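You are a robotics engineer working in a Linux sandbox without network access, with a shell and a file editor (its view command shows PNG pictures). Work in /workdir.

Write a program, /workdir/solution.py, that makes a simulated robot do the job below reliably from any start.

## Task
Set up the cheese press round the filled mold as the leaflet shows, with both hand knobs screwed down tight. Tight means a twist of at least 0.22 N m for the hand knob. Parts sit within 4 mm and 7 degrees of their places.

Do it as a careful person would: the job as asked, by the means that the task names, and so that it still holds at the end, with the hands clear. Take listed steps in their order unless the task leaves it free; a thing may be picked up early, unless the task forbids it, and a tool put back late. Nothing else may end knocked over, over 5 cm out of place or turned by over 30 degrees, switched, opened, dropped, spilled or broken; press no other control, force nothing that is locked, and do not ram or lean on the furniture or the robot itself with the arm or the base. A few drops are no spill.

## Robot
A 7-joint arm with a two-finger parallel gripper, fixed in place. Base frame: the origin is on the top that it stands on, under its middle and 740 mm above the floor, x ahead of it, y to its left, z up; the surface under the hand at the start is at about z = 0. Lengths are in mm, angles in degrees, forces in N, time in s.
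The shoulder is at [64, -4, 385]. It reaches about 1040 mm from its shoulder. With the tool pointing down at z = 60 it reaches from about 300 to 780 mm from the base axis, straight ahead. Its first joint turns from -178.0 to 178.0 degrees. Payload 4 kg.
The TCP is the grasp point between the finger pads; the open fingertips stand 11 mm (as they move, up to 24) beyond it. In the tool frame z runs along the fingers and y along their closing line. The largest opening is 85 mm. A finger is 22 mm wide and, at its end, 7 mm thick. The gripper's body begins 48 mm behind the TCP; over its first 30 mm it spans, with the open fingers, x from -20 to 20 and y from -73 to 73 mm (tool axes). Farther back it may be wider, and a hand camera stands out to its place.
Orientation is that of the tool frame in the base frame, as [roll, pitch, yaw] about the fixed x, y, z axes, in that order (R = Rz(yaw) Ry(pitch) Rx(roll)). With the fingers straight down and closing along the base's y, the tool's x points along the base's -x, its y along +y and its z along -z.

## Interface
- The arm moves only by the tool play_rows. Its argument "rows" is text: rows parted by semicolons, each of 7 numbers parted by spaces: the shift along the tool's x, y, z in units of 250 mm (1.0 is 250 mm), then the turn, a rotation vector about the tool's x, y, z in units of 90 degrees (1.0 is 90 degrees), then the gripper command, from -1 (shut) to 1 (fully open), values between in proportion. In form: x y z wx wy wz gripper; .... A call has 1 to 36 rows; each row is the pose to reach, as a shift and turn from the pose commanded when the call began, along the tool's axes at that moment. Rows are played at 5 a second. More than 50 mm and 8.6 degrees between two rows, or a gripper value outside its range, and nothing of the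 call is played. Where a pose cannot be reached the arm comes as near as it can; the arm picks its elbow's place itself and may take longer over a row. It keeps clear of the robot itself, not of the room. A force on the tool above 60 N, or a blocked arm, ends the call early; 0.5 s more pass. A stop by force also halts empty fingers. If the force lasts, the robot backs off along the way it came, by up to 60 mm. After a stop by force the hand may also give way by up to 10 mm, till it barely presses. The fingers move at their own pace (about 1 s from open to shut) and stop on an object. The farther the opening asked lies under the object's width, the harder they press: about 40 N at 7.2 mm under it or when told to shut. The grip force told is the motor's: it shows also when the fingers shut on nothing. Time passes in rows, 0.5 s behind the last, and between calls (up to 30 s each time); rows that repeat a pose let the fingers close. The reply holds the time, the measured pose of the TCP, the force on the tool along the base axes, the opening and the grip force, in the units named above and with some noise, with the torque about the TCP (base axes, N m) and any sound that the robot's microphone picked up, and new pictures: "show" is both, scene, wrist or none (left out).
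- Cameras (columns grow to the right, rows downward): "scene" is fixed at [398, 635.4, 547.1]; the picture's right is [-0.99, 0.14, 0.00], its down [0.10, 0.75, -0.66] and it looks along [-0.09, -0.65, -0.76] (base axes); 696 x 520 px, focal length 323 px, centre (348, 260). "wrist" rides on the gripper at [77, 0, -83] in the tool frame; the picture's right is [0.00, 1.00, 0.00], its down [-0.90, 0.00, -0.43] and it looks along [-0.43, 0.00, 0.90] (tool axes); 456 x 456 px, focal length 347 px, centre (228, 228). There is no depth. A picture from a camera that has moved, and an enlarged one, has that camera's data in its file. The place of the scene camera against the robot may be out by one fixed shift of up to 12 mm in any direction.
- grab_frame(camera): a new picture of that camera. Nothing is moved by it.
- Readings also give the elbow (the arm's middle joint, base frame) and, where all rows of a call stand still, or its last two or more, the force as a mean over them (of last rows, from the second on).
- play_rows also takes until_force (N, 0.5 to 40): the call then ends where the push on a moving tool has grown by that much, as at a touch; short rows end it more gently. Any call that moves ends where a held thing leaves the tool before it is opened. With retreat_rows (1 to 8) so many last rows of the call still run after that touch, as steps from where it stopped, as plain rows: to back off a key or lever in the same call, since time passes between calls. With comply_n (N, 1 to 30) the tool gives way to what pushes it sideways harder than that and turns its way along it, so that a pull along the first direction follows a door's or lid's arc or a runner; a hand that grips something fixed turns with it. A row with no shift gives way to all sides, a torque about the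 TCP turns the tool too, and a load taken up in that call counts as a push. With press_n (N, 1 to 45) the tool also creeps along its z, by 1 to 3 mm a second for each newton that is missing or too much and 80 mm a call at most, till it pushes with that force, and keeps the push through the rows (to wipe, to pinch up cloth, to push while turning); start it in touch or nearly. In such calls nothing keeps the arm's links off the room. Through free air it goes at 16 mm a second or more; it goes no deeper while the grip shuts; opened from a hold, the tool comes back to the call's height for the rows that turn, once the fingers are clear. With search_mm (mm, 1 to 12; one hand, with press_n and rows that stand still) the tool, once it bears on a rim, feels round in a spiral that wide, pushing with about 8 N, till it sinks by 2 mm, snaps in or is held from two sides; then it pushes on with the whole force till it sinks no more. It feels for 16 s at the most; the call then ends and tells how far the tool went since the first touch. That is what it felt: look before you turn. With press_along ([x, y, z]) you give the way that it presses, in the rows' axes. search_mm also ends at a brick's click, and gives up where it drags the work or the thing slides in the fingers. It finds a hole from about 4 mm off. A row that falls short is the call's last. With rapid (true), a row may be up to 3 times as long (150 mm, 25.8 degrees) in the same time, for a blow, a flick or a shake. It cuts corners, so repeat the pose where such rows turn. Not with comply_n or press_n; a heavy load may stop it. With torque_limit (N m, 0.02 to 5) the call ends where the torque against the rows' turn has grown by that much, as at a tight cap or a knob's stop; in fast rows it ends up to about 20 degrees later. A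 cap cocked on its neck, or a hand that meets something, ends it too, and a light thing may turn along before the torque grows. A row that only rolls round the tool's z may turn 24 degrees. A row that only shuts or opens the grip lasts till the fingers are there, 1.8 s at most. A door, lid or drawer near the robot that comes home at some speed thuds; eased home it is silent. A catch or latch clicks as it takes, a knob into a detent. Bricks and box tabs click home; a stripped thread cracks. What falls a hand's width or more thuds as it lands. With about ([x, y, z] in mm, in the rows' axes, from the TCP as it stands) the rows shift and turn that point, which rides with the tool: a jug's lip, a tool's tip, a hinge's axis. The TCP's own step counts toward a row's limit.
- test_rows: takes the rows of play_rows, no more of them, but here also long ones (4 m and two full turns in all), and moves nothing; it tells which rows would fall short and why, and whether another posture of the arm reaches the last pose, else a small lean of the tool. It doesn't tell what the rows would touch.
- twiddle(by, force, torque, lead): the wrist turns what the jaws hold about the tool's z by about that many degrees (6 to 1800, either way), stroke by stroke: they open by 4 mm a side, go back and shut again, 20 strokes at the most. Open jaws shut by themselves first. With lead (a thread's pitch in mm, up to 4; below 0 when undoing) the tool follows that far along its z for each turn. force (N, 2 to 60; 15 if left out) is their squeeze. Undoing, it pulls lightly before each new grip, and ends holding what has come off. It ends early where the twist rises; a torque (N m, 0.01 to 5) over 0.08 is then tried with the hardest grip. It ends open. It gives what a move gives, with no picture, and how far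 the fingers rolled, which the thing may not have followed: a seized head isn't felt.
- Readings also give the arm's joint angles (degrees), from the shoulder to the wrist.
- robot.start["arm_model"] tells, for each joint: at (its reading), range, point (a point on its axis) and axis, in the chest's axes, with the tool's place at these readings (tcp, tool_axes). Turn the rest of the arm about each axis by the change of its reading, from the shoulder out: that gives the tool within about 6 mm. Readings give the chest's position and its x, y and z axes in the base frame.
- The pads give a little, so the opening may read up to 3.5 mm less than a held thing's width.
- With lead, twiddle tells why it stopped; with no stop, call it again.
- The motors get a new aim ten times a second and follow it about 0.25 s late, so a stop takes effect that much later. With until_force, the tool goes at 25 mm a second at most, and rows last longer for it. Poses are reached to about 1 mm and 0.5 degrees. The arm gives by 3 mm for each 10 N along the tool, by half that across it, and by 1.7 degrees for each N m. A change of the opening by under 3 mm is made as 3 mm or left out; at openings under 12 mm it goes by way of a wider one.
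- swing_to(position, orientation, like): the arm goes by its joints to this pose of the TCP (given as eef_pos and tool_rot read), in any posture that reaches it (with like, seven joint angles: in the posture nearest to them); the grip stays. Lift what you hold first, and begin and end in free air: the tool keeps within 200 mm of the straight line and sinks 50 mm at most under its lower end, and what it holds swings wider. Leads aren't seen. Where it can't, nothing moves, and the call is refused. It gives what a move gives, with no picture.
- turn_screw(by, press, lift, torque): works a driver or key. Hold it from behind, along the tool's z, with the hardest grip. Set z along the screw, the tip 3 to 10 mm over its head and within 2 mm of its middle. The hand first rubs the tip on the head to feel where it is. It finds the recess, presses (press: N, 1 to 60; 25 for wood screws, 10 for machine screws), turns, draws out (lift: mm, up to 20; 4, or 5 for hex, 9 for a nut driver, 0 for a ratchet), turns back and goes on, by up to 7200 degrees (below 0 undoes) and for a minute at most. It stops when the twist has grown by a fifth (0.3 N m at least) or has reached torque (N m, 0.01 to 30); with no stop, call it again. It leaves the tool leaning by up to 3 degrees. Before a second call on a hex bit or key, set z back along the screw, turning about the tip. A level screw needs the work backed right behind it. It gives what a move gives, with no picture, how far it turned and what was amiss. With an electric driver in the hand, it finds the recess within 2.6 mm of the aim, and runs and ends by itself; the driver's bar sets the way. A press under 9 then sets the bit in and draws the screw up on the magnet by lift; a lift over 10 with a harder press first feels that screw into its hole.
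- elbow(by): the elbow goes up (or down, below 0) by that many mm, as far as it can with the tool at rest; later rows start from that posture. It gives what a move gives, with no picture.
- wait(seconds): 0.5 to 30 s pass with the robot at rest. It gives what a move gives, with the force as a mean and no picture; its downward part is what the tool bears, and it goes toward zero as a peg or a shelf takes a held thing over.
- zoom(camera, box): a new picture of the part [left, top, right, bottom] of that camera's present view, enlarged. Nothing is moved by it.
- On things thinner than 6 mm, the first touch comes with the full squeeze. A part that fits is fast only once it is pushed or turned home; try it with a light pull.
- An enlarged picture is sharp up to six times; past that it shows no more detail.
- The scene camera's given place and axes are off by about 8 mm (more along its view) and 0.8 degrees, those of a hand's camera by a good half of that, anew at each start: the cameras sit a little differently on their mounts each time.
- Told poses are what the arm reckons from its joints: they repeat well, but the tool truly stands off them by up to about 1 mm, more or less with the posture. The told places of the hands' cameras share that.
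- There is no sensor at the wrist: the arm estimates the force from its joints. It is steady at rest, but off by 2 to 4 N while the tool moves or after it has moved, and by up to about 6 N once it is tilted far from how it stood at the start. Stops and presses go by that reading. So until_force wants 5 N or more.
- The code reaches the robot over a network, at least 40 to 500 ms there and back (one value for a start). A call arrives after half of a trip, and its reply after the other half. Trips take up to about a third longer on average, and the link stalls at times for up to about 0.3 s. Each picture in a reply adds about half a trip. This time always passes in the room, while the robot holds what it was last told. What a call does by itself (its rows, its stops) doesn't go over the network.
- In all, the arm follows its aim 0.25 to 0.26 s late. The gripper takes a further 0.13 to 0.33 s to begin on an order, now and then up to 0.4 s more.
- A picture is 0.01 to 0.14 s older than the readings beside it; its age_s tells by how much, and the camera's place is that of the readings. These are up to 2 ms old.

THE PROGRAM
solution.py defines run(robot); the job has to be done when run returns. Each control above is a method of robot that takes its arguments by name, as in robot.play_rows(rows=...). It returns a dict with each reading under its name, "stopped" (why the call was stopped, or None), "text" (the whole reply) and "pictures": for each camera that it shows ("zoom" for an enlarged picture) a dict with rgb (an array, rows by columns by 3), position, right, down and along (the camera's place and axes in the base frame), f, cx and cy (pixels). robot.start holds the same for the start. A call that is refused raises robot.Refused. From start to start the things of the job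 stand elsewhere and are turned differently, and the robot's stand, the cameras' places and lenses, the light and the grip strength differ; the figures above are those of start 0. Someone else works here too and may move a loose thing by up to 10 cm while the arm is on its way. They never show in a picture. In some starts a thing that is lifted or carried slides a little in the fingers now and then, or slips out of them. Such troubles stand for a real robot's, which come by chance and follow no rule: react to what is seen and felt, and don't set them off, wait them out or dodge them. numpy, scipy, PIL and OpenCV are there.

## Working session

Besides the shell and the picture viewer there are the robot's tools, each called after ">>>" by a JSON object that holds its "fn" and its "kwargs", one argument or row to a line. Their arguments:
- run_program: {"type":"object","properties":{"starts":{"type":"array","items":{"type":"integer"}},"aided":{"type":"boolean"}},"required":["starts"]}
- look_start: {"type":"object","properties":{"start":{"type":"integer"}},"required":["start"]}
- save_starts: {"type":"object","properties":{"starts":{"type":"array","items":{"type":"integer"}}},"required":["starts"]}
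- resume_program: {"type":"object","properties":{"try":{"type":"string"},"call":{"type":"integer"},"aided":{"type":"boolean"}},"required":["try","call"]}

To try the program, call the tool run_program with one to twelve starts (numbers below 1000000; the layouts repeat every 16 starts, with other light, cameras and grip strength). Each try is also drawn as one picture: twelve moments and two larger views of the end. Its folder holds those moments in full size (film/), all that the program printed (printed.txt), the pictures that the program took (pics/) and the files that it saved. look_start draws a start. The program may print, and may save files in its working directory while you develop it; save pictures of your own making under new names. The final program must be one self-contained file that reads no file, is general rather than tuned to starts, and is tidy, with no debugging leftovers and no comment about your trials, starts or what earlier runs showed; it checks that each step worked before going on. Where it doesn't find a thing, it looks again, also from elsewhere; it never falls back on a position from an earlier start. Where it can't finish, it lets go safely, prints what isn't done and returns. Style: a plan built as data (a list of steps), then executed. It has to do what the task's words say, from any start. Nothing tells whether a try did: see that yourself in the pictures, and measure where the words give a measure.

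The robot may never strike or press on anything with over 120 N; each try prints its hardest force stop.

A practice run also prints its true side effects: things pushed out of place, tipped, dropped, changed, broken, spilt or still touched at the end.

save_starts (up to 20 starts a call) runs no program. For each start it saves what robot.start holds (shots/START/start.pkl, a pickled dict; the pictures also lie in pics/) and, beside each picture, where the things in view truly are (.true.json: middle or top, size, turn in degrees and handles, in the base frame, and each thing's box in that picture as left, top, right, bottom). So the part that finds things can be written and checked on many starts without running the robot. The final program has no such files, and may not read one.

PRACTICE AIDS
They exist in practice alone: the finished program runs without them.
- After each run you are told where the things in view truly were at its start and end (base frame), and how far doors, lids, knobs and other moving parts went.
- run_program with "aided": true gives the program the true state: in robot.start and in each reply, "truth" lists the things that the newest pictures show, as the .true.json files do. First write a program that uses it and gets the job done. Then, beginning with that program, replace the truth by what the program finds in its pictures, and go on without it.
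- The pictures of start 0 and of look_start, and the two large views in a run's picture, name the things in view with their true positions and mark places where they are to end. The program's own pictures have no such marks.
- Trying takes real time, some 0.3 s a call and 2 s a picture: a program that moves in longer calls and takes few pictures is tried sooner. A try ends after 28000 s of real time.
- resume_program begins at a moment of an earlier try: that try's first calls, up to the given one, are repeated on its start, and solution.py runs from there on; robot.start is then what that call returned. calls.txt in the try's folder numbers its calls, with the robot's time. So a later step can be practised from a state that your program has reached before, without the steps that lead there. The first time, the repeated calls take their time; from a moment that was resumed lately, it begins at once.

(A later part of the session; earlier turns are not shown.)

```bash
cd /workdir/dev; wc -l src/*.py hooks.py fake.py build.sh; cat build.sh; cat hooks.py; cat src/a_head.py src/b_things.py
```

```text
  102 src/a_head.py
  141 src/b_things.py
  265 src/c_vision.py
  190 src/d_arm.py
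  126 src/e_room.py
  449 src/f_work.py
   59 hooks.py
   49 fake.py
    2 build.sh
 1383 total
#!/bin/sh
cd /workdir/dev; cat src/[a-z]_*.py hooks.py "$@" > ../solution.py; python3 -m py_compile ../solution.py; rm -rf ../__pycache__; date

# ---- development hooks
import pickle as _pk, time as _time, traceback as _tb
from PIL import Image as _Im
np.set_printoptions(precision=2, suppress=True, linewidth=220)
_D = dict(n=0, t=0, calls=0, rec=[], log=open('calls.log', 'w'))
def note(*a):
    print('[%.0f c%d p%d]' % (_D['t'], _D['calls'], _D['n']), *[round(float(x), 2) if isinstance(x, (float, np.floating)) else x for x in a])
class _Spy:
    def __init__(s, r): s._r = r; s.start = r.start; s.Refused = r.Refused
    def __getattr__(s, n):
        def f(**k):
            r = getattr(s._r, n)(**k); _D['calls'] += 1; _D['t'] = r.get('time', _D['t'])
            extra = [l for l in r['text'].split('\n') if l.split(':')[0] not in ('time','eef_pos','tool_rot','contact_force','ft_torque','gripper_width','finger_force','joint angles','elbow','chest position','chest axes',"joints allow a turn about the tool's z of")]
            print(_D['calls'], n, {a: (b if a != 'rows' else b.count(';') + 1) for a, b in k.items()}, *[r.get(x) for x in ('time','eef_pos','tool_rot','contact_force','ft_torque','gripper_width','finger_force','joint angles')], extra, file=_D['log'], flush=True)
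            if n == 'play_rows' and [e for e in extra if 'as much as was asked' not in e and 'mean force' not in e]: note('   !', [e[:130] for e in extra])
            if n == 'test_rows' and 'every row' not in r['text']: note('   test', r['text'][:150])
            for c, p in r['pictures'].items(): _D['n'] += 1; _D['pic'] = p
            return r
        return f
_look = Worker.look
def _spy_look(self, *a, **k):
    v = _look(self, *a, **k); v.n = _D['n']; v.raw = _D['pic']['rgb']; v.ov = v.raw.copy()
    import sys
    _D['rec'].append(dict(n=v.n, pic={a: b for a, b in _D['pic'].items() if a != 'rgb'}, mount=self.mount, tool=v.tool, width=self.arm.width, by=sys._getframe(1).f_code.co_name + '/' + sys._getframe(2).f_code.co_name, board=self.room.board, leaflet=self.room.leaflet, held=self.held and (self.held.kind.name, self.held.pose.copy()), loose=[(t.kind.name, t.pose.copy()) for t in self.room.loose], fitted=[(t.kind.name, t.pose.copy()) for t in self.room.fitted]))
    _D.setdefault('views', []).append(v)
    for old in _D['views'][:-14]: _save(old)
    del _D['views'][:-14]
    return v
def _save(v):
    im = v.ov.copy(); edge = cv2.morphologyEx(np.uint8(v.clear > .5), cv2.MORPH_GRADIENT, np.ones((2, 2), np.uint8)) > 0; im[edge] = (255, 255, 0)
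    cv2.putText(im, str(v.n), (8, 24), 0, .7, (255, 255, 255), 2); _Im.fromarray(im).save('v%03d.jpg' % v.n, quality=90)
Worker.look = _spy_look
_fit = fit
def fit(views, edges_of, *a, **k):
    r = _fit(views, edges_of, *a, **k)
    for v in views:
        if hasattr(v, 'ov'):
            if len(views) > 1: v.ov = v.raw.copy()
            e, px, _ = trace(v, edges_of, r[0], v.camera @ r[1])
            for u in px[e.seen & (sample(v.clear, px) > .5)]: cv2.circle(v.ov, tuple(int(c) for c in u * 16), 13, (255, 0, 255), -1, cv2.LINE_AA, 4)
    if len(views) > 1: note('calib', r[2], origin(r[0]), bearing(r[0][:3, 0]), origin(r[1]), rotation_vector(r[1]))
    return r
_survey = Worker.survey
def _spy_survey(self):
    _survey(self); r = self.room
    note('survey', r.wall, origin(inverse(r.board) @ r.leaflet), [(t.kind.name[-6:], *origin(t.pose)[:2].round().astype(int).tolist(), round(float(t.score), 2)) for t in r.loose])
Worker.survey = _spy_survey
_sb = Setback.__init__
def _spy_sb(self, *a): note('SETBACK', *a); _sb(self, *a)
Setback.__init__ = _spy_sb
_run = run
def run(robot):
    t0 = _time.process_time()
    try: _run(_Spy(robot))
    except Exception: print(_tb.format_exc()[-900:])
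    finally:
        for v in _D.get('views', []): _save(v)
        _pk.dump(_D['rec'], open('rec.pkl', 'wb')); note('cpu', _time.process_time() - t0)
"""Sets up the cheese press round the filled mold and screws both hand knobs tight.

The hand camera is calibrated on the press, the table is surveyed, and the steps of
PLAN are carried out in the leaflet's order. Lengths are in mm and angles in degrees;
a pose is a 4 x 4 matrix in the robot's base frame.
"""
from dataclasses import dataclass

import cv2
import numpy as np
from scipy.spatial.transform import Rotation


class Setback(Exception):
    """Something went otherwise than meant; the step may be tried again."""


# ---------------------------------------------------------------- poses

UP = np.array([0.0, 0.0, 1.0])


def unit(v):
    return v / np.maximum(np.linalg.norm(v, axis=-1, keepdims=True), 1e-9)


def wrap(angle):
    return (angle + 180.0) % 360.0 - 180.0


def vec(x=0.0, y=0.0, z=0.0):
    return np.stack(np.broadcast_arrays(x, y, z), -1).astype(float)


def shift(offset):
    offset = np.asarray(offset, float)
    pose = np.tile(np.eye(4), offset.shape[:-1] + (1, 1))
    pose[..., :3, 3] = offset
    return pose


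def turn(rotation_vector):
    v = np.asarray(rotation_vector, float)
    pose = shift(np.zeros(v.shape))
    matrices = Rotation.from_rotvec(v.reshape(-1, 3), degrees=True).as_matrix()
    pose[..., :3, :3] = matrices.reshape(v.shape + (3,))
    return pose


def nudge(six):
    return shift(six[:3]) @ turn(six[3:])


def inverse(pose):
    return np.linalg.inv(pose)


def origin(pose):
    return pose[..., :3, 3]


def apply(pose, points):
    return points @ np.swapaxes(pose[..., :3, :3], -1, -2) + origin(pose)[..., None, :]


def rotation_vector(pose):
    return Rotation.from_matrix(pose[..., :3, :3]).as_rotvec(degrees=True)


def bearing(v):
    return np.degrees(np.arctan2(v[..., 1], v[..., 0]))


def angle_between(a, b):
    return np.degrees(np.arccos(np.clip((unit(a) * unit(b)).sum(-1), -1.0, 1.0)))


def righting(axis):
    """The least turn that sets an axis upright."""
    return turn(unit(np.cross(axis, UP)) * angle_between(axis, UP))


def grid(*ranges):
    return [g.ravel() for g in np.meshgrid(*ranges, indexing="ij")]


def span(half, step):
    return np.arange(-round(half / step), round(half / step) + 1) * float(step)


def corners(xs, ys, zs):
    return vec(*grid(xs, ys, zs))


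FINGERS_DOWN = turn([180.0, 0.0, 0.0])


def stance(heading, lean=0.0):
    """Fingers down, the camera on the side of heading, the wrist leant towards it."""
    return turn(vec(z=heading)) @ turn(vec(y=lean)) @ FINGERS_DOWN


# ---------------------------------------------------------------- the things

@dataclass(frozen=True)
class Kind:
    """A thing's shape in its own frame: z up, the origin under its middle."""
    name: str
    colour: str
    height: float
    radius: float               # of a round body; half the width of a long one
    body: tuple                 # the heights between which the main body lies
    half_length: float = 0.0    # of a long body
    circles: tuple = ()         # further edges seen from above: (x, z, radius)
    grip_width: float = 0.0
    grip_floor: float = 0.0     # the fingertips stay above this height
    grip_offset: float = 0.0    # from the axis to the wall, for things held by their wall


ROD_OFFSET, ROD_RADIUS, ROD_TOP, BOARD_TOP = 90.0, 4.0, 217.0, 32.0
PIN_OFFSET, PIN_RADIUS, PIN_TOP = 47.2, 3.5, 42.0

BOARD = Kind("press base", "wood", BOARD_TOP, 85.0, (9.4, 30.6), half_length=125.0)
PAN = Kind("whey pan", "steel", 20.0, 62.5, (20.0, 20.0), circles=((0, 20.0, 60.0),),
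           grip_width=3.0, grip_floor=5.5, grip_offset=60.8)
MOLD = Kind("filled mold", "cream", 78.0, 50.5, (0.0, 78.0), circles=((0, 78.0, 47.0),),
            grip_width=4.5, grip_floor=57.0, grip_offset=48.2)
FOLLOWER = Kind("follower", "blue", 38.0, 45.0, (0.0, 12.0), circles=((0, 38.0, 9.0),),
                grip_width=22.0, grip_floor=14.5)
PUSHER = Kind("pusher block", "brown", 46.0, 24.0, (0.0, 46.0), circles=((0, 46.0, 11.8),),
              grip_width=48.0, grip_floor=20.0)
BAR = Kind("pressure bar", "brown", 18.0, 18.0, (0.0, 18.0), half_length=110.0,
           circles=((-ROD_OFFSET, 18.0, 5.0), (ROD_OFFSET, 18.0, 5.0)),
           grip_width=36.0, grip_floor=2.5)
SPRING = Kind("spring", "green", 34.0, 8.5, (0.0, 34.0), grip_width=17.0, grip_floor=12.0)
COLLAR = Kind("thrust collar", "white", 11.0, 14.0, (0.0, 11.0), circles=((0, 11.0, 4.7),),
              grip_width=28.0, grip_floor=2.0)
KNOB = Kind("hand knob", "black", 23.0, 20.0, (8.0, 21.5), circles=((0, 23.0, 18.0),),
            grip_width=40.5, grip_floor=6.0)

LEAFLET_WIDTH, LEAFLET_DEPTH, LEAFLET_HEIGHT, LEAFLET_LEAN = 420.0, 195.0, 266.0, 27.0


@dataclass(eq=False)
class Thing:
    kind: Kind
    pose: np.ndarray
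    score: float = 0.0

    @property
    def middle(self):
        return apply(self.pose, vec(z=[self.kind.height / 2]))[0]


@dataclass
class Edges:
    """Sample points on a shape's edges, as seen from one eye point."""
    points: np.ndarray
    tangents: np.ndarray
    seen: np.ndarray
    outer: np.ndarray           # on the silhouette


def join(pieces):
    columns = [[p[0], np.broadcast_to(p[1], p[0].shape),
                np.broadcast_to(p[2], len(p[0])), np.broadcast_to(p[3], len(p[0]))]
               for p in pieces]
    return Edges(*(np.concatenate(column) for column in zip(*columns)))


def spokes(count):
    angles = np.arange(count) * 2 * np.pi / count
    return vec(np.cos(angles), np.sin(angles))


def circle_edge(eye, x, z, radius):
    out = spokes(16 if radius < 8 else 32)
    return out * radius + [x, 0, z], np.cross(UP, out), eye[2] > z, False


def flank_edges(eye, x, radius, low, high):
    """The two lines along which an upright cylinder's side turns out of sight."""
    distance = np.hypot(eye[0] - x, eye[1])
    angles, heights = grid(np.array([-1, 1]) * np.arccos(min(radius / distance, 1.0))
                           + np.arctan2(eye[1], eye[0] - x), np.linspace(low, high, 10)[1:-1])
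    points = vec(x + radius * np.cos(angles), radius * np.sin(angles), heights)
    return points, UP, distance - radius > 0.15 * abs(eye[2] - high)


def drum_edges(kind, eye):
    low, high = kind.body
    out = spokes(48)
    side = out @ eye > kind.radius
    if low == high:
        return [(out * kind.radius + [0, 0, high], np.cross(UP, out), True, True)]
    pieces = [(out * kind.radius + [0, 0, z], np.cross(UP, out), side | cap, side != cap)
              for z, cap in ((low, eye[2] < low), (high, eye[2] > high))]
    return pieces + [flank_edges(eye, 0.0, kind.radius, low, high) + (True,)]


def box_edges(kind, eye):
    low, high = kind.body
    pieces = []
    for out in spokes(4):
        along = np.cross(UP, out)
        depth, length = (np.abs(v[:2]) @ [kind.half_length, kind.radius] for v in (out, along))
        line = out * depth + np.linspace(4 - length, length - 4, 8 + int(length / 6))[:, None] * along
        side = out @ eye > depth
        for z, cap in ((low, eye[2] < low), (high, eye[2] > high)):
            pieces.append((line + [0, 0, z], along, side | cap, side != cap))
    return pieces


def outline(kind):
    """The function that gives a thing's edges for an eye point in the thing's frame."""
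    def edges(eye):
        body = box_edges(kind, eye) if kind.half_length else drum_edges(kind, eye)
        return join(body + [circle_edge(eye, *circle) for circle in kind.circles])
    return edges


def press_outline(bare_from):
    """The board's silhouette and the rods' ends, which are bare above the given heights."""
    def edges(eye):
        pieces = [(p, t, seen & outer, outer) for p, t, seen, outer in box_edges(BOARD, eye)]
        for x, low in bare_from.items():
            low = min(max(low, ROD_TOP - 32), ROD_TOP - 4)
            pieces.append(circle_edge(eye, x, ROD_TOP, 3.0))
            pieces.append(flank_edges(eye, x, ROD_RADIUS, low, ROD_TOP - 3) + (False,))
        return join(pieces)
    return edges


def hull_points(kind):
    """Points whose convex hull holds the thing."""
    if kind.half_length:
        return corners([-kind.half_length, kind.half_length], [-kind.radius, kind.radius],
                       [0, kind.height])
    ring = spokes(16) * kind.radius
    top = ring * (0.25 if kind is FOLLOWER else 1.0) + [0, 0, kind.height]
    return np.concatenate([ring, ring + [0, 0, kind.body[1]], top])
```

```bash
cd /workdir/dev; cat src/c_vision.py
```

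```text
# ---------------------------------------------------------------- seeing

# Ranges of log(red / green), log(blue / green) and log(green), each less the table's.
COLOURS = {
    "table": ((-0.16, 0.11), (-0.11, 0.11), (-9.0, 9.0)),
    "wood": ((0.24, 0.70), (-0.6, -0.01), (-0.6, 9.0)),
    "steel": ((0.11, 0.52), (-0.22, 0.22), (-0.9, 9.0)),
    "cream": ((0.12, 0.46), (-0.38, 0.2), (-0.1, 9.0)),
    "white": ((0.11, 0.40), (-0.08, 0.2), (-0.05, 9.0)),
    "black": ((0.10, 0.55), (-0.25, 0.25), (-9.0, -0.15)),
    "blue": ((-9.0, 0.10), (0.17, 9.0), (-9.0, 9.0)),
    "green": ((-9.0, 0.05), (-9.0, -0.15), (-9.0, 9.0)),
    "brown": ((0.48, 9.0), (-9.0, -0.15), (-9.0, 0.2)),
}


def camera_pose(picture):
    pose = shift(picture["position"])
    axes = np.stack([picture["right"], picture["down"], picture["along"]], 1)
    pose[:3, :3] = Rotation.from_matrix(axes).as_matrix()
    return pose


def sample(image, pixels, outside=0.0):
    flat = np.asarray(pixels, np.float32).reshape(-1, pixels.shape[-2], 2)
    values = cv2.remap(image, flat, None, cv2.INTER_LINEAR, borderValue=outside)
    return values.reshape(pixels.shape[:-1] + image.shape[2:])


class View:
    """A picture with its camera, its colours and the pixels that known things cover."""

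    def __init__(self, picture, mount=np.eye(4)):
        self.camera = camera_pose(picture) @ mount
        self.focal = picture["f"]
        self.centre = np.array([picture["cx"], picture["cy"]]) - 0.5
        self.rgb = cv2.GaussianBlur(picture["rgb"].astype(np.float32), (0, 0), 0.8)
        red, green, blue = np.log(self.rgb + 4).transpose(2, 0, 1)
        tone = np.stack([red - green, blue - green, green], -1)
        table = (np.abs(tone[..., 0] + 0.22) < 0.15) & (np.abs(tone[..., 1] + 0.14) < 0.14)
        usual = np.float32([-0.18, -0.15, 4.65])
        self.tone = tone - (np.median(tone[table], 0) if table.mean() > 0.02 else usual)
        self.clear = np.ones(green.shape, np.float32)
        self.clear[:3] = self.clear[-3:] = self.clear[:, :3] = self.clear[:, -3:] = 0
        self.maps = {}

    @property
    def eye(self):
        return origin(self.camera)

    def project(self, points, camera=None):
        camera = self.camera if camera is None else camera
        local = (points - origin(camera)) @ camera[:3, :3]
        return local[..., :2] / np.maximum(local[..., 2:], 1.0) * self.focal + self.centre

    def on_plane(self, pixel, height):
        ray = self.camera[:3, :3] @ np.append((pixel - self.centre) / self.focal, 1.0)
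        return self.eye + ray * (height - self.eye[2]) / min(ray[2], -1e-3)

    def scale(self, point):
        """Pixels to the millimetre at a point."""
        return self.focal / max((point - self.eye) @ self.camera[:3, 2], 30.0)

    def cover(self, points, margin=3):
        """Leaves out the pixels in the hull of some points."""
        points = points[(points - self.eye) @ self.camera[:3, 2] > 10]
        if len(points) > 2:
            hull = cv2.convexHull(np.round(self.project(points)).astype(np.int32))
            cv2.fillConvexPoly(self.clear, hull, 0)
            cv2.polylines(self.clear, [hull], True, 0, 2 * margin)

    def colour(self, name):
        """How well each pixel has a colour, from 0 to 1."""
        if name not in self.maps:
            low, high = np.float32(COLOURS[name]).T
            depth = np.minimum(self.tone - low, high - self.tone) / np.float32([0.06, 0.06, 0.2])
            self.maps[name] = np.clip(depth.min(-1) + 0.5, 0, 1)
            if name == "green":
                self.maps[name] = filled_blobs(self.maps[name])
        return self.maps[name]

    def chart(self, image, frame, xs, ys):
        """A map of the picture laid on a frame's x-y plane; not-a-number where it is unseen."""
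        pixels = self.project(apply(frame, vec(*np.meshgrid(xs, ys))))
        return np.where(sample(self.clear, pixels) > 0.5, sample(image, pixels), np.nan)


def filled_blobs(image):
    """Closes the gaps between a spring's coils."""
    mask = cv2.morphologyEx(np.uint8(image > 0.5), cv2.MORPH_CLOSE, np.ones((5, 5), np.uint8))
    filled = np.zeros(image.shape, np.float32)
    for contour in cv2.findContours(mask, cv2.RETR_EXTERNAL, cv2.CHAIN_APPROX_SIMPLE)[0]:
        cv2.fillConvexPoly(filled, cv2.convexHull(contour), 1.0)
    return cv2.GaussianBlur(filled, (0, 0), 0.8)


def trace(view, edges_of, pose, camera=None):
    """A shape's edges with their pixels and their outward normals in a picture."""
    camera = view.camera if camera is None else camera
    edges = edges_of(origin(inverse(pose) @ camera))
    pixels = view.project(apply(pose, edges.points), camera)
    ahead = view.project(apply(pose, edges.points + 0.1 * edges.tangents), camera)
    normals = unit(ahead - pixels)[:, ::-1] * [1, -1]
    inward = ((pixels - pixels[edges.outer].mean(0)) * normals).sum(1) < 0
    return edges, pixels, np.where(inward[:, None], -normals, normals)


def scan(view, kind, poses, offsets, band, on_table):
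    """The best of some poses, each tried at all offsets, by the colours at its silhouette."""
    own, table = view.colour(kind.colour), view.colour("table")
    best = Thing(kind, poses[0], -1.0)
    for pose in poses:
        edges, _, normals = trace(view, outline(kind), pose)
        pixels = view.project(apply(pose, edges.points[edges.outer]) + offsets[:, None])
        step = normals[edges.outer] * max(1.5, band * view.scale(origin(pose)))
        inner, outer = pixels - step, pixels + step
        beyond = 1 - sample(own, outer)
        if on_table:
            beyond = np.maximum(0.6 * beyond, sample(table, outer))
        seen = sample(view.clear, inner) * sample(view.clear, outer)
        least = (0.6 if on_table else 0.25) * seen.shape[1]
        scores = (seen * sample(own, inner) * beyond).sum(1) / np.maximum(seen.sum(1), least)
        ranks = scores - 1e-4 * np.linalg.norm(offsets, axis=1)
        k = np.argmax(ranks)
        if ranks[k] > best.score:
            best = Thing(kind, shift(offsets[k]) @ pose, ranks[k])
    return best


def nearest_edges(image, pixels, normals, reach):
    """How far along each normal the plainest edge lies, and how strong it is."""
    steps = span(reach + 1, 0.5)
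    line = pixels[:, None] + steps[:, None] * normals[:, None]
    sideways = (normals[:, ::-1] * [1, -1])[:, None]
    profile = sum(sample(image, line + s * sideways) for s in (-1.2, 0, 1.2)) / 3
    profile = profile.reshape(len(pixels), len(steps), -1)
    slope = np.linalg.norm(profile[:, 2:] - profile[:, :-2], axis=2)
    before, here, after = slope[:, :-2], slope[:, 1:-1], slope[:, 2:]
    steps = steps[2:-2]
    peaks = here * ((here >= before) & (here >= after))
    pick = np.arange(len(pixels)), np.argmax(peaks * np.exp(-(steps / reach) ** 2), 1)
    curve = np.minimum((before - 2 * here + after)[pick], -1e-6)
    return steps[pick[1]] + np.clip((before - after)[pick] / curve, -1, 1) / 4, peaks[pick]


def fit(views, edges_of, pose, frame, spread, reaches, mount_spread=(0,) * 6, by_colour=None):
    """Draws a shape's edges onto those of the pictures.

    The pose may shift and turn in the given frame, and the camera on its mount, each by about
    its spread. Gives the pose, the mount's correction and the share of the edges that agree.
    """
    spread = np.array([*spread, *mount_spread], float)
    free = np.flatnonzero(spread)
    images = [v.rgb if by_colour is None else 100 * v.colour(by_colour) for v in views]
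    relative = inverse(frame) @ pose

    def traces(x):
        moved = frame @ nudge(x[:6]) @ relative
        return [trace(v, edges_of, moved, v.camera @ nudge(x[6:])) for v in views]

    x = np.zeros(12)
    for reach in reaches:
        now = traces(x)
        found = [nearest_edges(image, *t[1:], reach) for image, t in zip(images, now)]
        gaps, strengths = np.concatenate(found, 1)
        seen = np.concatenate([t[0].seen * sample(v.clear, t[1]) for v, t in zip(views, now)])
        weights = seen * np.clip((strengths - 2.5) / 8, 0, 1)
        slopes = np.stack([np.concatenate([((m[1] - t[1]) * t[2]).sum(1) / 0.01 for m, t in
                                           zip(traces(x + 0.01 * np.eye(12)[k]), now)])
                           for k in free], 1)
        step, width = np.zeros(len(free)), max(reach / 3, 0.6)
        for _ in range(8):
            trust = weights / (1 + ((gaps - slopes @ step) / width) ** 2) ** 2 / width ** 2
            step = np.linalg.solve(slopes.T @ (trust[:, None] * slopes) + np.diag(spread[free] ** -2),
                                   slopes.T @ (trust * gaps) - x[free] / spread[free] ** 2)
        x[free] += step
    agree = (weights > 0.2) & (np.abs(gaps - slopes @ step) < 1.2)
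    share = agree.sum() / max((seen > 0.5).sum(), 20)
    return frame @ nudge(x[:6]) @ relative, nudge(x[6:]), share


def fit_thing(view, thing, frame, spread, reach):
    """A thing's pose to a fraction of a pixel; reach is how far off it may be."""
    pixels = max(reach * view.scale(thing.middle), 2.5)
    pose, _, share = fit([view], outline(thing.kind), thing.pose, frame, spread,
                         np.geomspace(pixels, 2.0, 5),
                         by_colour="green" if thing.kind is SPRING else None)
    return Thing(thing.kind, pose, share)


def match_on_table(view, kind, place, radius):
    """The likeliest pose of a thing that stands on the table within a radius of a place."""
    coarse = min(6.0, kind.radius / 3)
    headings = np.arange(0, 180, 6.0) if kind.half_length else np.zeros(1)
    poses = shift([place[0], place[1], 0]) @ turn(vec(z=headings))
    rough = scan(view, kind, poses, vec(*grid(*[span(radius, coarse)] * 2)), coarse, True)
    poses = rough.pose @ turn(vec(z=span(4.5, 1.5) if kind.half_length else np.zeros(1)))
    return scan(view, kind, poses, vec(*grid(*[span(7.5, 1.5)] * 2)), 2.2, True)


def sightings(view, kind, least=0.6):
    """All things of a kind that a picture shows on the table, the plainest first."""
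    mask = np.uint8(view.colour(kind.colour) * view.clear > 0.5)
    mask = cv2.morphologyEx(mask, cv2.MORPH_CLOSE, np.ones((3, 3), np.uint8))
    _, _, stats, centres = cv2.connectedComponentsWithStats(mask)
    size = max(kind.half_length, kind.radius)
    found = []
    for area, centre in zip(stats[1:, cv2.CC_STAT_AREA], centres[1:]):
        place = view.on_plane(centre, sum(kind.body) / 2)
        slant = unit(view.eye - place)[2]
        share = area / view.scale(place) ** 2 / (np.pi * size * kind.radius) / slant
        if 0.25 < share < 12 and slant > 0.3 and np.hypot(*place[:2]) < 1200:
            found.append(match_on_table(view, kind, place, 0.5 * size + 10 * min(share, 6)))
    return sorted((t for t in found if t.score > least), key=lambda t: -t.score)


def lug_heading(view, pan):
    """The heading of one of the six lugs in the pan, from where its floor is not smooth."""
    angles = np.radians(np.arange(0, 360, 1.5))
    ring = vec(np.cos(angles), np.sin(angles))
    pixels = view.project(origin(pan.pose) + np.stack([ring * r + [0, 0, z] for r, z in
                                                       ((53, 4), (54.5, 6), (56, 8), (57.5, 9))]))
    shade = sample(np.ascontiguousarray(view.tone[..., 2]), pixels)
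    rough = np.abs(2 * shade - np.roll(shade, 4, 1) - np.roll(shade, -4, 1))
    seen = sample(view.clear, pixels)
    seen = seen * np.roll(seen, 4, 1) * np.roll(seen, -4, 1)
    rough = np.minimum(rough, 0.3)
    rough = (rough - (rough * seen).sum() / max(seen.sum(), 1)) * seen
    return np.degrees(np.angle((rough * np.exp(6j * angles)).sum())) / 6


def table_charts(views, frame, xs, ys, colour):
    """For each cell of the table, the most that any picture shows of a colour there."""
    return np.fmax.reduce([v.chart(v.colour(colour), frame, xs, ys) for v in views])


def find_wall(views, board):
    """How far the table is seen to go on behind the board."""
    xs, ys = span(600, 10), np.arange(0, 800, 5.0)
    rows = (table_charts(views, board, xs, ys, "table") > 0.7).sum(1) > 8
    return ys[rows].max() if rows.any() else 0.0


def find_leaflet(views, board):
    """The frame at the middle of the leaflet's foot: paper behind it, table before and beside."""
    cell, half = 5.0, LEAFLET_WIDTH / 2
    xs, ys = span(900, cell), span(700, cell)
    paper, table = (np.nan_to_num(table_charts(views, board, xs, ys, colour))
                    for colour in ("white", "table"))
    paper = np.float32(paper * (1 - table))
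    x, y = np.meshgrid(span(260, cell), span(80, cell))
    best = 0.0, None
    for heading in span(15, 1.5):
        u, v = apply(turn([0, 0, -heading]), vec(x, y))[..., :2].transpose(2, 0, 1)
        strips = ((paper, (np.abs(u) < half) & (v > 0) & (v < 15)),
                  (table, (np.abs(u) < half) & (v < 0) & (v > -15)),
                  (table, (np.abs(np.abs(u) - half - 15) < 15) & (np.abs(v) < 15)))
        score = np.prod([cv2.filter2D(np.float32(image), -1, np.float32(strip / strip.sum()))
                         for image, strip in strips], 0)
        row, column = np.unravel_index(np.argmax(score), score.shape)
        if score[row, column] > best[0]:
            best = score[row, column], board @ nudge([xs[column], ys[row], 0, 0, 0, heading])
    return best
```

```bash
cd /workdir/dev; cat src/d_arm.py src/e_room.py
```

```text
# ---------------------------------------------------------------- the arm

WIDE = 85.0                     # the largest opening
FINGER_HALF_WIDTH = 11.0
MOST_ROWS, ROW_TURN = 36, 7.5
MOST_SWIVEL = 135.0             # of the camera's side away from straight out
PLATE = (vec(10.0, 40.0, 87.0), vec(106.0, 172.0, 15.0))    # the stand: middle, half sizes
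POSTS = ((0.0, 0.0, 80.0, 0.0, 80.0), (60.0, 0.0, 50.0, 100.0, 430.0),
         (-55.0, 172.0, 30.0, 100.0, 1200.0))               # x, y, radius, bottom, top


def fingertip(opening):
    """How far the fingertips stand beyond the TCP."""
    return np.interp(opening, [0, 20, 40, 60, 72, 85], [24.0, 24.2, 22.6, 18.9, 15.8, 11.0])


def hand_balls(opening):
    """Balls (x, y, z, radius) in the tool frame that fill the gripper, camera and wrist."""
    half, tip = opening / 2, fingertip(opening)
    finger = [(x, half + 3.5, tip - 3.5, 3.5) for x in (-7.5, 0, 7.5)]
    finger += [(x, half + 7, tip - z, 7) for x in (-5, 5) for z in (12, 22, 32)]
    finger += [(x, y, z, 14) for x in (-7, 7) for y, z in
               ((half + 14, tip - 48), (half / 2 + 37, tip - 70), (half / 4 + 49, tip - 92))]
    finger += [(0, 20, -70, 22), (55, 25, -175, 25)]
    body = [(0, 0, z, 44) for z in (-112, -140, -170, -205, -240, -275, -310)]
    body += [(80, 0, -101, 25), (50, 0, -118, 13), (-42, 0, -97, 25)]
    return np.concatenate([finger, np.array(finger) * [1, -1, 1, 1], body])


def finger_hulls(opening):
    """Point sets in the tool frame whose hulls hide what lies behind the fingers."""
    half, tip = opening / 2, fingertip(opening)
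    finger = np.concatenate([corners([-11, 11], [half, half + 7], [tip]),
                             corners([-11, 11], [half, half + 14], [tip - 7, tip - 40])])
    links = np.concatenate([corners([-19, 19], [half, half + 30], [tip - 36]),
                            corners([-20, 20], [0, 73], [-50, -70])])
    return [hull * [1, side, 1] for hull in (finger, links) for side in (-1, 1)]


def thing_balls(kind):
    """Balls in a thing's frame that mark its outer edges."""
    if kind.half_length:
        points = corners(np.linspace(-1, 1, 13) * (kind.half_length - 9), [-9, 9], [9])
        return np.column_stack([points, np.full(len(points), 9.0)])
    ring = spokes(int(8 + kind.radius / 2.5)) * (kind.radius - 5)
    points = np.concatenate([ring + [0, 0, z] for z in (5, kind.body[1] - 5)])
    return np.column_stack([points, np.full(len(points), 5.0)])


def moved_balls(pose, balls):
    points = apply(pose, balls[:, :3])
    return np.concatenate([points, np.broadcast_to(balls[:, 3:], points.shape[:-1] + (1,))], -1)


class Arm:
    """Moves the robot and keeps its latest readings."""

    def __init__(self, robot):
        self.robot = robot
        self.opening = WIDE
        self.read(robot.start)
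        model = robot.start["arm_model"]
        joints = np.array(model["point"]) + robot.start["chest position"]
        self.shoulder = vec(*joints[0, :2], joints[1, 2])
        self.upper_arm, self.forearm = np.linalg.norm(joints[[3, 5]] - joints[[1, 3]], axis=1)
        self.hand_length = np.linalg.norm(np.subtract(model["tcp"], model["point"][5]))
        self.told_mount = inverse(self.pose) @ camera_pose(robot.start["pictures"]["wrist"])

    def read(self, reply):
        self.pose = shift(reply["eef_pos"])
        self.pose[:3, :3] = Rotation.from_euler("xyz", reply["tool_rot"], degrees=True).as_matrix()
        self.width = reply["gripper_width"]
        self.joints = reply["joint angles"]
        self.force = np.array(reply["contact_force"])
        return reply

    def elbow_and_wrist(self, poses):
        wrist = origin(poses) - self.hand_length * poses[..., :3, 2]
        distance = np.linalg.norm(wrist - self.shoulder, axis=-1, keepdims=True)
        out = unit(wrist - self.shoulder)
        along = (self.upper_arm ** 2 - self.forearm ** 2 + distance ** 2) / (2 * distance)
        rise = np.sqrt(np.maximum(self.upper_arm ** 2 - along ** 2, 0))
        return self.shoulder + along * out + rise * unit(UP - out * out[..., 2:]), wrist

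    def reaches(self, poses, spare=0.0):
        """Whether the arm gets to poses with its elbow up, with some millimetres to spare."""
        elbow, wrist = self.elbow_and_wrist(poses)
        out = wrist - self.shoulder
        distance = np.linalg.norm(out, axis=-1)
        return ((distance > 252 + spare) & (distance < self.upper_arm + self.forearm - 2 - spare)
                & (np.hypot(out[..., 0], out[..., 1]) > 140) & (np.abs(bearing(out)) < 115)
                & (angle_between(wrist - elbow, poses[..., :3, 2]) < 112))

    def forearm_balls(self, poses):
        elbow, wrist = self.elbow_and_wrist(poses)
        points = wrist[..., None, :] + np.linspace(0.1, 0.9, 9)[:, None] * (elbow - wrist)[..., None, :]
        return np.concatenate([points, np.full(points.shape[:-1] + (1,), 42.0)], -1)

    def polar(self, pose):
        """Radius, bearing, height, swivel and the lean's two parts: routes are straight in these."""
        out = origin(pose) - self.shoulder
        upright = righting(-pose[:3, 2])
        swivel = wrap(bearing((upright @ pose)[:3, 0]) - bearing(out))
        lean = turn(vec(z=-bearing(out)))[:3, :3] @ -rotation_vector(upright)
        return np.array([np.hypot(*out[:2]), bearing(out), pose[2, 3], swivel, *lean[:2]])

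    def polar_now(self):
        """As polar, with the swivel counted the way that the last joint is wound."""
        now = self.polar(self.pose)
        wound = self.joints[6] + self.joints[4] * np.cos(np.radians(self.joints[5]))
        now[3] = wound + wrap(now[3] - wound)
        return now

    def from_polar(self, p):
        return (shift(self.shoulder * [1, 1, 0]) @ turn(vec(z=p[..., 1])) @ shift(vec(p[..., 0], 0, p[..., 2]))
                @ turn(vec(p[..., 4], p[..., 5])) @ stance(p[..., 3]))

    def rows(self, poses):
        steps = inverse(self.pose) @ np.asarray(poses)
        grip = np.full((len(steps), 1), 2 * self.opening / WIDE - 1)
        numbers = np.hstack([origin(steps) / 250, rotation_vector(steps) / 90, grip])
        return "; ".join(" ".join(f"{n:.5f}" for n in row) for row in numbers)

    def can_follow(self, poses):
        picks = np.unique(np.linspace(0, len(poses) - 1, MOST_ROWS).round().astype(int))
        return "every row is in reach" in self.robot.test_rows(rows=self.rows(poses[picks]))["text"]

    def play(self, poses, **options):
        """One call. Gives whether it ran to its end."""
        return not self.read(self.robot.play_rows(rows=self.rows(poses), **options))["stopped"]

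    def follow(self, poses, pace):
        """Goes through closely spaced poses, at most pace mm a row, easing in, out and round corners."""
        poses = np.concatenate([[self.pose], poses])
        while True:
            rows, rest = paced(poses, pace)
            if not self.play(rows) or np.linalg.norm(origin(self.pose) - origin(rows[-1])) > 6:
                return False
            if not len(rest):
                return True
            poses = np.concatenate([[self.pose], rest])

    def line(self, goal, pace=30.0):
        return self.follow(goal[None], pace)

    def settle(self, goal, within=0.35):
        """Takes out what error a move has left."""
        for _ in range(3):
            error = inverse(self.pose) @ goal
            if np.linalg.norm(origin(error)) < within and np.linalg.norm(rotation_vector(error)) < 0.3:
                return
            if not self.line(goal):
                return

    def feel(self, goal, force, pace=5.0, **options):
        """Goes straight towards a pose till it touches something. Gives whether it got there."""
        count = int(np.clip(np.ceil(np.linalg.norm(origin(goal) - origin(self.pose)) / pace), 1, MOST_ROWS))
        return self.play(blend(self.pose, goal, np.arange(1, count + 1) / count), until_force=force, **options)

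    def grip(self, opening):
        self.opening = float(np.clip(opening, 0, WIDE))
        self.play([self.pose] * 2)


def blend(first, second, shares):
    """Poses on the straight way between two poses."""
    step = inverse(first) @ second
    shares = np.asarray(shares)[..., None]
    turns = rotation_vector(step)
    return first @ shift(shares * origin(step)) @ turn(shares * turns)


def paced(poses, pace):
    """One call's rows along a way, and the poses of the way that are left after them."""
    steps = inverse(poses[:-1]) @ poses[1:]
    moves = np.diff(origin(poses), axis=0)
    lengths = np.linalg.norm(moves, axis=1)
    effort = np.maximum(lengths / pace, np.linalg.norm(rotation_vector(steps), axis=1) / ROW_TURN) + 1e-6
    bends = angle_between(moves[:-1], moves[1:]) * (np.minimum(lengths[:-1], lengths[1:]) > 1)
    ends = np.concatenate([[0], np.cumsum(np.column_stack([effort, np.append(bends / 75, 0)]))])
    total = min(ends[-1], MOST_ROWS - 4)
    count = int(np.ceil(total)) + (2 if total > 0.5 else 0)
    speeds = np.minimum(1, 0.4 * np.minimum(np.arange(count) + 1, count - np.arange(count)))
    marks = np.interp(np.cumsum(speeds) / speeds.sum() * total, ends, np.arange(len(ends)) // 2
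                      + np.arange(len(ends)) % 2)
    index = np.minimum(marks.astype(int), len(steps) - 1)
    rows = blend(poses[index], poses[index + 1], marks - index)
    return np.concatenate([rows, rows[-1:]]), poses[index[-1] + 1:] if total < ends[-1] else poses[:0]


# ---------------------------------------------------------------- the room

def box_distance(points, middle, half):
    beyond = np.abs(points - middle) - half
    return np.linalg.norm(np.maximum(beyond, 0), axis=-1) + np.minimum(beyond.max(-1), 0)


def post_distance(points, x, y, radius, low, high):
    side = np.hypot(points[..., 0] - x, points[..., 1] - y) - radius
    end = np.abs(points[..., 2] - (low + high) / 2) - (high - low) / 2
    return np.hypot(np.maximum(side, 0), np.maximum(end, 0)) + np.minimum(np.maximum(side, end), 0)


def thing_distance(points, thing):
    kind, local = thing.kind, apply(inverse(thing.pose), points)
    if kind.half_length:
        return box_distance(local, vec(z=kind.height / 2), vec(kind.half_length, kind.radius, kind.height / 2))
    if kind is FOLLOWER:
        return np.minimum(post_distance(local, 0, 0, kind.radius, *kind.body),
                          post_distance(local, 0, 0, kind.grip_width / 2, 0, kind.height))
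    return post_distance(local, 0, 0, kind.radius, 0, kind.height)


def stand_distance(points):
    return np.min([box_distance(points, *PLATE)] + [post_distance(points, *p) for p in POSTS], 0)


class Room:
    """What is known of the table: where things are, and what the arm must keep clear of."""

    def __init__(self):
        self.board = None       # x along the rods, y towards the wall
        self.leaflet = None     # at the middle of its foot, y towards its back
        self.wall = None        # its distance behind the board's middle
        self.loose = []
        self.fitted = []

    def distance(self, points, but=()):
        """From each point to the nearest thing other than the table."""
        shape, points = points.shape[:-1], points.reshape(-1, 3)
        nearest = stand_distance(points)
        if self.board is not None:
            local = apply(inverse(self.board), points)
            posts = [(x, 0, ROD_RADIUS + 1, 0, ROD_TOP) for x in (-ROD_OFFSET, ROD_OFFSET)]
            nearest = np.min([nearest] + [post_distance(local, *p) for p in posts], 0)
            if self.wall is not None:
                nearest = np.minimum(nearest, self.wall - local[:, 1])
        if self.leaflet is not None:
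            local = apply(inverse(self.leaflet), points)
            half = vec(LEAFLET_WIDTH, LEAFLET_DEPTH, LEAFLET_HEIGHT) / 2
            face = local @ turn([-LEAFLET_LEAN, 0, 0])[:3, 1]
            nearest = np.minimum(nearest, np.maximum(box_distance(local, half * [0, 1, 1], half + 4), -face - 4))
        low = points[:, 2] < ROD_TOP + 90
        for thing in self.things():
            if thing not in but:
                near = low & (np.abs(points[:, :2] - thing.middle[:2]).max(1) < 260)
                nearest[near] = np.minimum(nearest[near], thing_distance(points[near], thing))
        return nearest.reshape(shape)

    def clearance(self, balls, but=()):
        return (self.distance(balls[..., :3], but) - balls[..., 3]).min(-1)

    def things(self):
        return self.loose + self.fitted + ([] if self.board is None else [Thing(BOARD, self.board)])

    def stand_hulls(self):
        hulls = [PLATE[0] + PLATE[1] * corners(*[[-1, 1]] * 3)]
        for x, y, radius, low, high in POSTS:
            hulls.append(np.concatenate([spokes(12) * radius + [x, y, z] for z in np.linspace(low, high, 12)]))
        return hulls

    def rod_hulls(self):
        return [apply(self.board, np.concatenate([spokes(8) * 5.5 + [x, 0, z] for z in (BOARD_TOP, ROD_TOP)]))
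                for x in (-ROD_OFFSET, ROD_OFFSET)]

    def backdrop_hulls(self):
        hulls = []
        if self.leaflet is not None:
            lean = LEAFLET_HEIGHT * np.tan(np.radians(LEAFLET_LEAN))
            side = vec(0, [0, lean, LEAFLET_DEPTH], [0, LEAFLET_HEIGHT, 0])
            hulls.append(apply(self.leaflet, np.concatenate([side + [s * LEAFLET_WIDTH / 2, 0, 0] for s in (-1, 1)])))
        return hulls

    def press_hulls(self):
        things = self.fitted + [Thing(BOARD, self.board)]
        return self.rod_hulls() + [apply(t.pose, hull_points(t.kind)) for t in things]

    def rods_bare_from(self):
        """For each rod, the height above which nothing sits on it."""
        bare = {}
        for x in (-ROD_OFFSET, ROD_OFFSET):
            tops = [t.pose[2, 3] + t.kind.height + 0.8 * t.kind.radius for t in self.fitted
                    if np.hypot(*(t.middle - apply(self.board, vec([x]))[0])[:2]) < 10]
            if max(tops, default=0) < ROD_TOP + 10:
                bare[x] = max(tops, default=0)
        return bare


def routes(arm, room, goal, balls, margin, floor=0.0):
    """Ways to a pose for the given balls in the tool frame: up, across above everything, and down."""
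    start, end = arm.polar_now(), arm.polar(goal)
    level = max(start[2], end[2])
    first, last = (np.array([np.clip(p[0], 380, 560), p[1], level, np.clip(p[3], -90, 90), *p[4:]])
                   for p in (start, end))
    upright = [1, 1, 1, 1, 0, 0]
    for vias in ([], [last], [first], [first, last], [first * upright, last * upright]):
        stops = [start, *vias, end]
        way = np.concatenate([[start]] + [
            np.linspace(a, b, 2 + int(np.max(np.abs(b - a) / [18, 1100 / max(a[0], b[0]), 60, 7, 3, 3])))[1:]
            for a, b in zip(stops, stops[1:])])
        heights = np.arange(min(start[2], end[2]), 470, 12.0)
        trials = np.repeat(way[:, None], len(heights), 1)
        trials[..., 2] = heights
        poses = arm.from_polar(trials)
        body = moved_balls(poses, balls)
        blocked = ((room.clearance(body) < margin) | ((body[..., 2] - body[..., 3]).min(-1) < floor)
                   | (room.clearance(arm.forearm_balls(poses)) < 6) & arm.reaches(poses))
        need = np.where(blocked, heights + 12, heights[0]).max(1)
        need[[0, -1]] = np.maximum(need[[0, -1]], [start[2], end[2]])
        gone = np.append(0, np.cumsum(np.linalg.norm(np.diff(origin(poses[:, 0]), axis=0), axis=1) + 2))
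        way[:, 2] = (need - 1.2 * np.abs(gone[:, None] - gone)).max(1)
        poses = np.concatenate([arm.from_polar(way), [goal]])
        if need.max() < heights[-1] and arm.reaches(poses[1:]).all():
            yield poses
```

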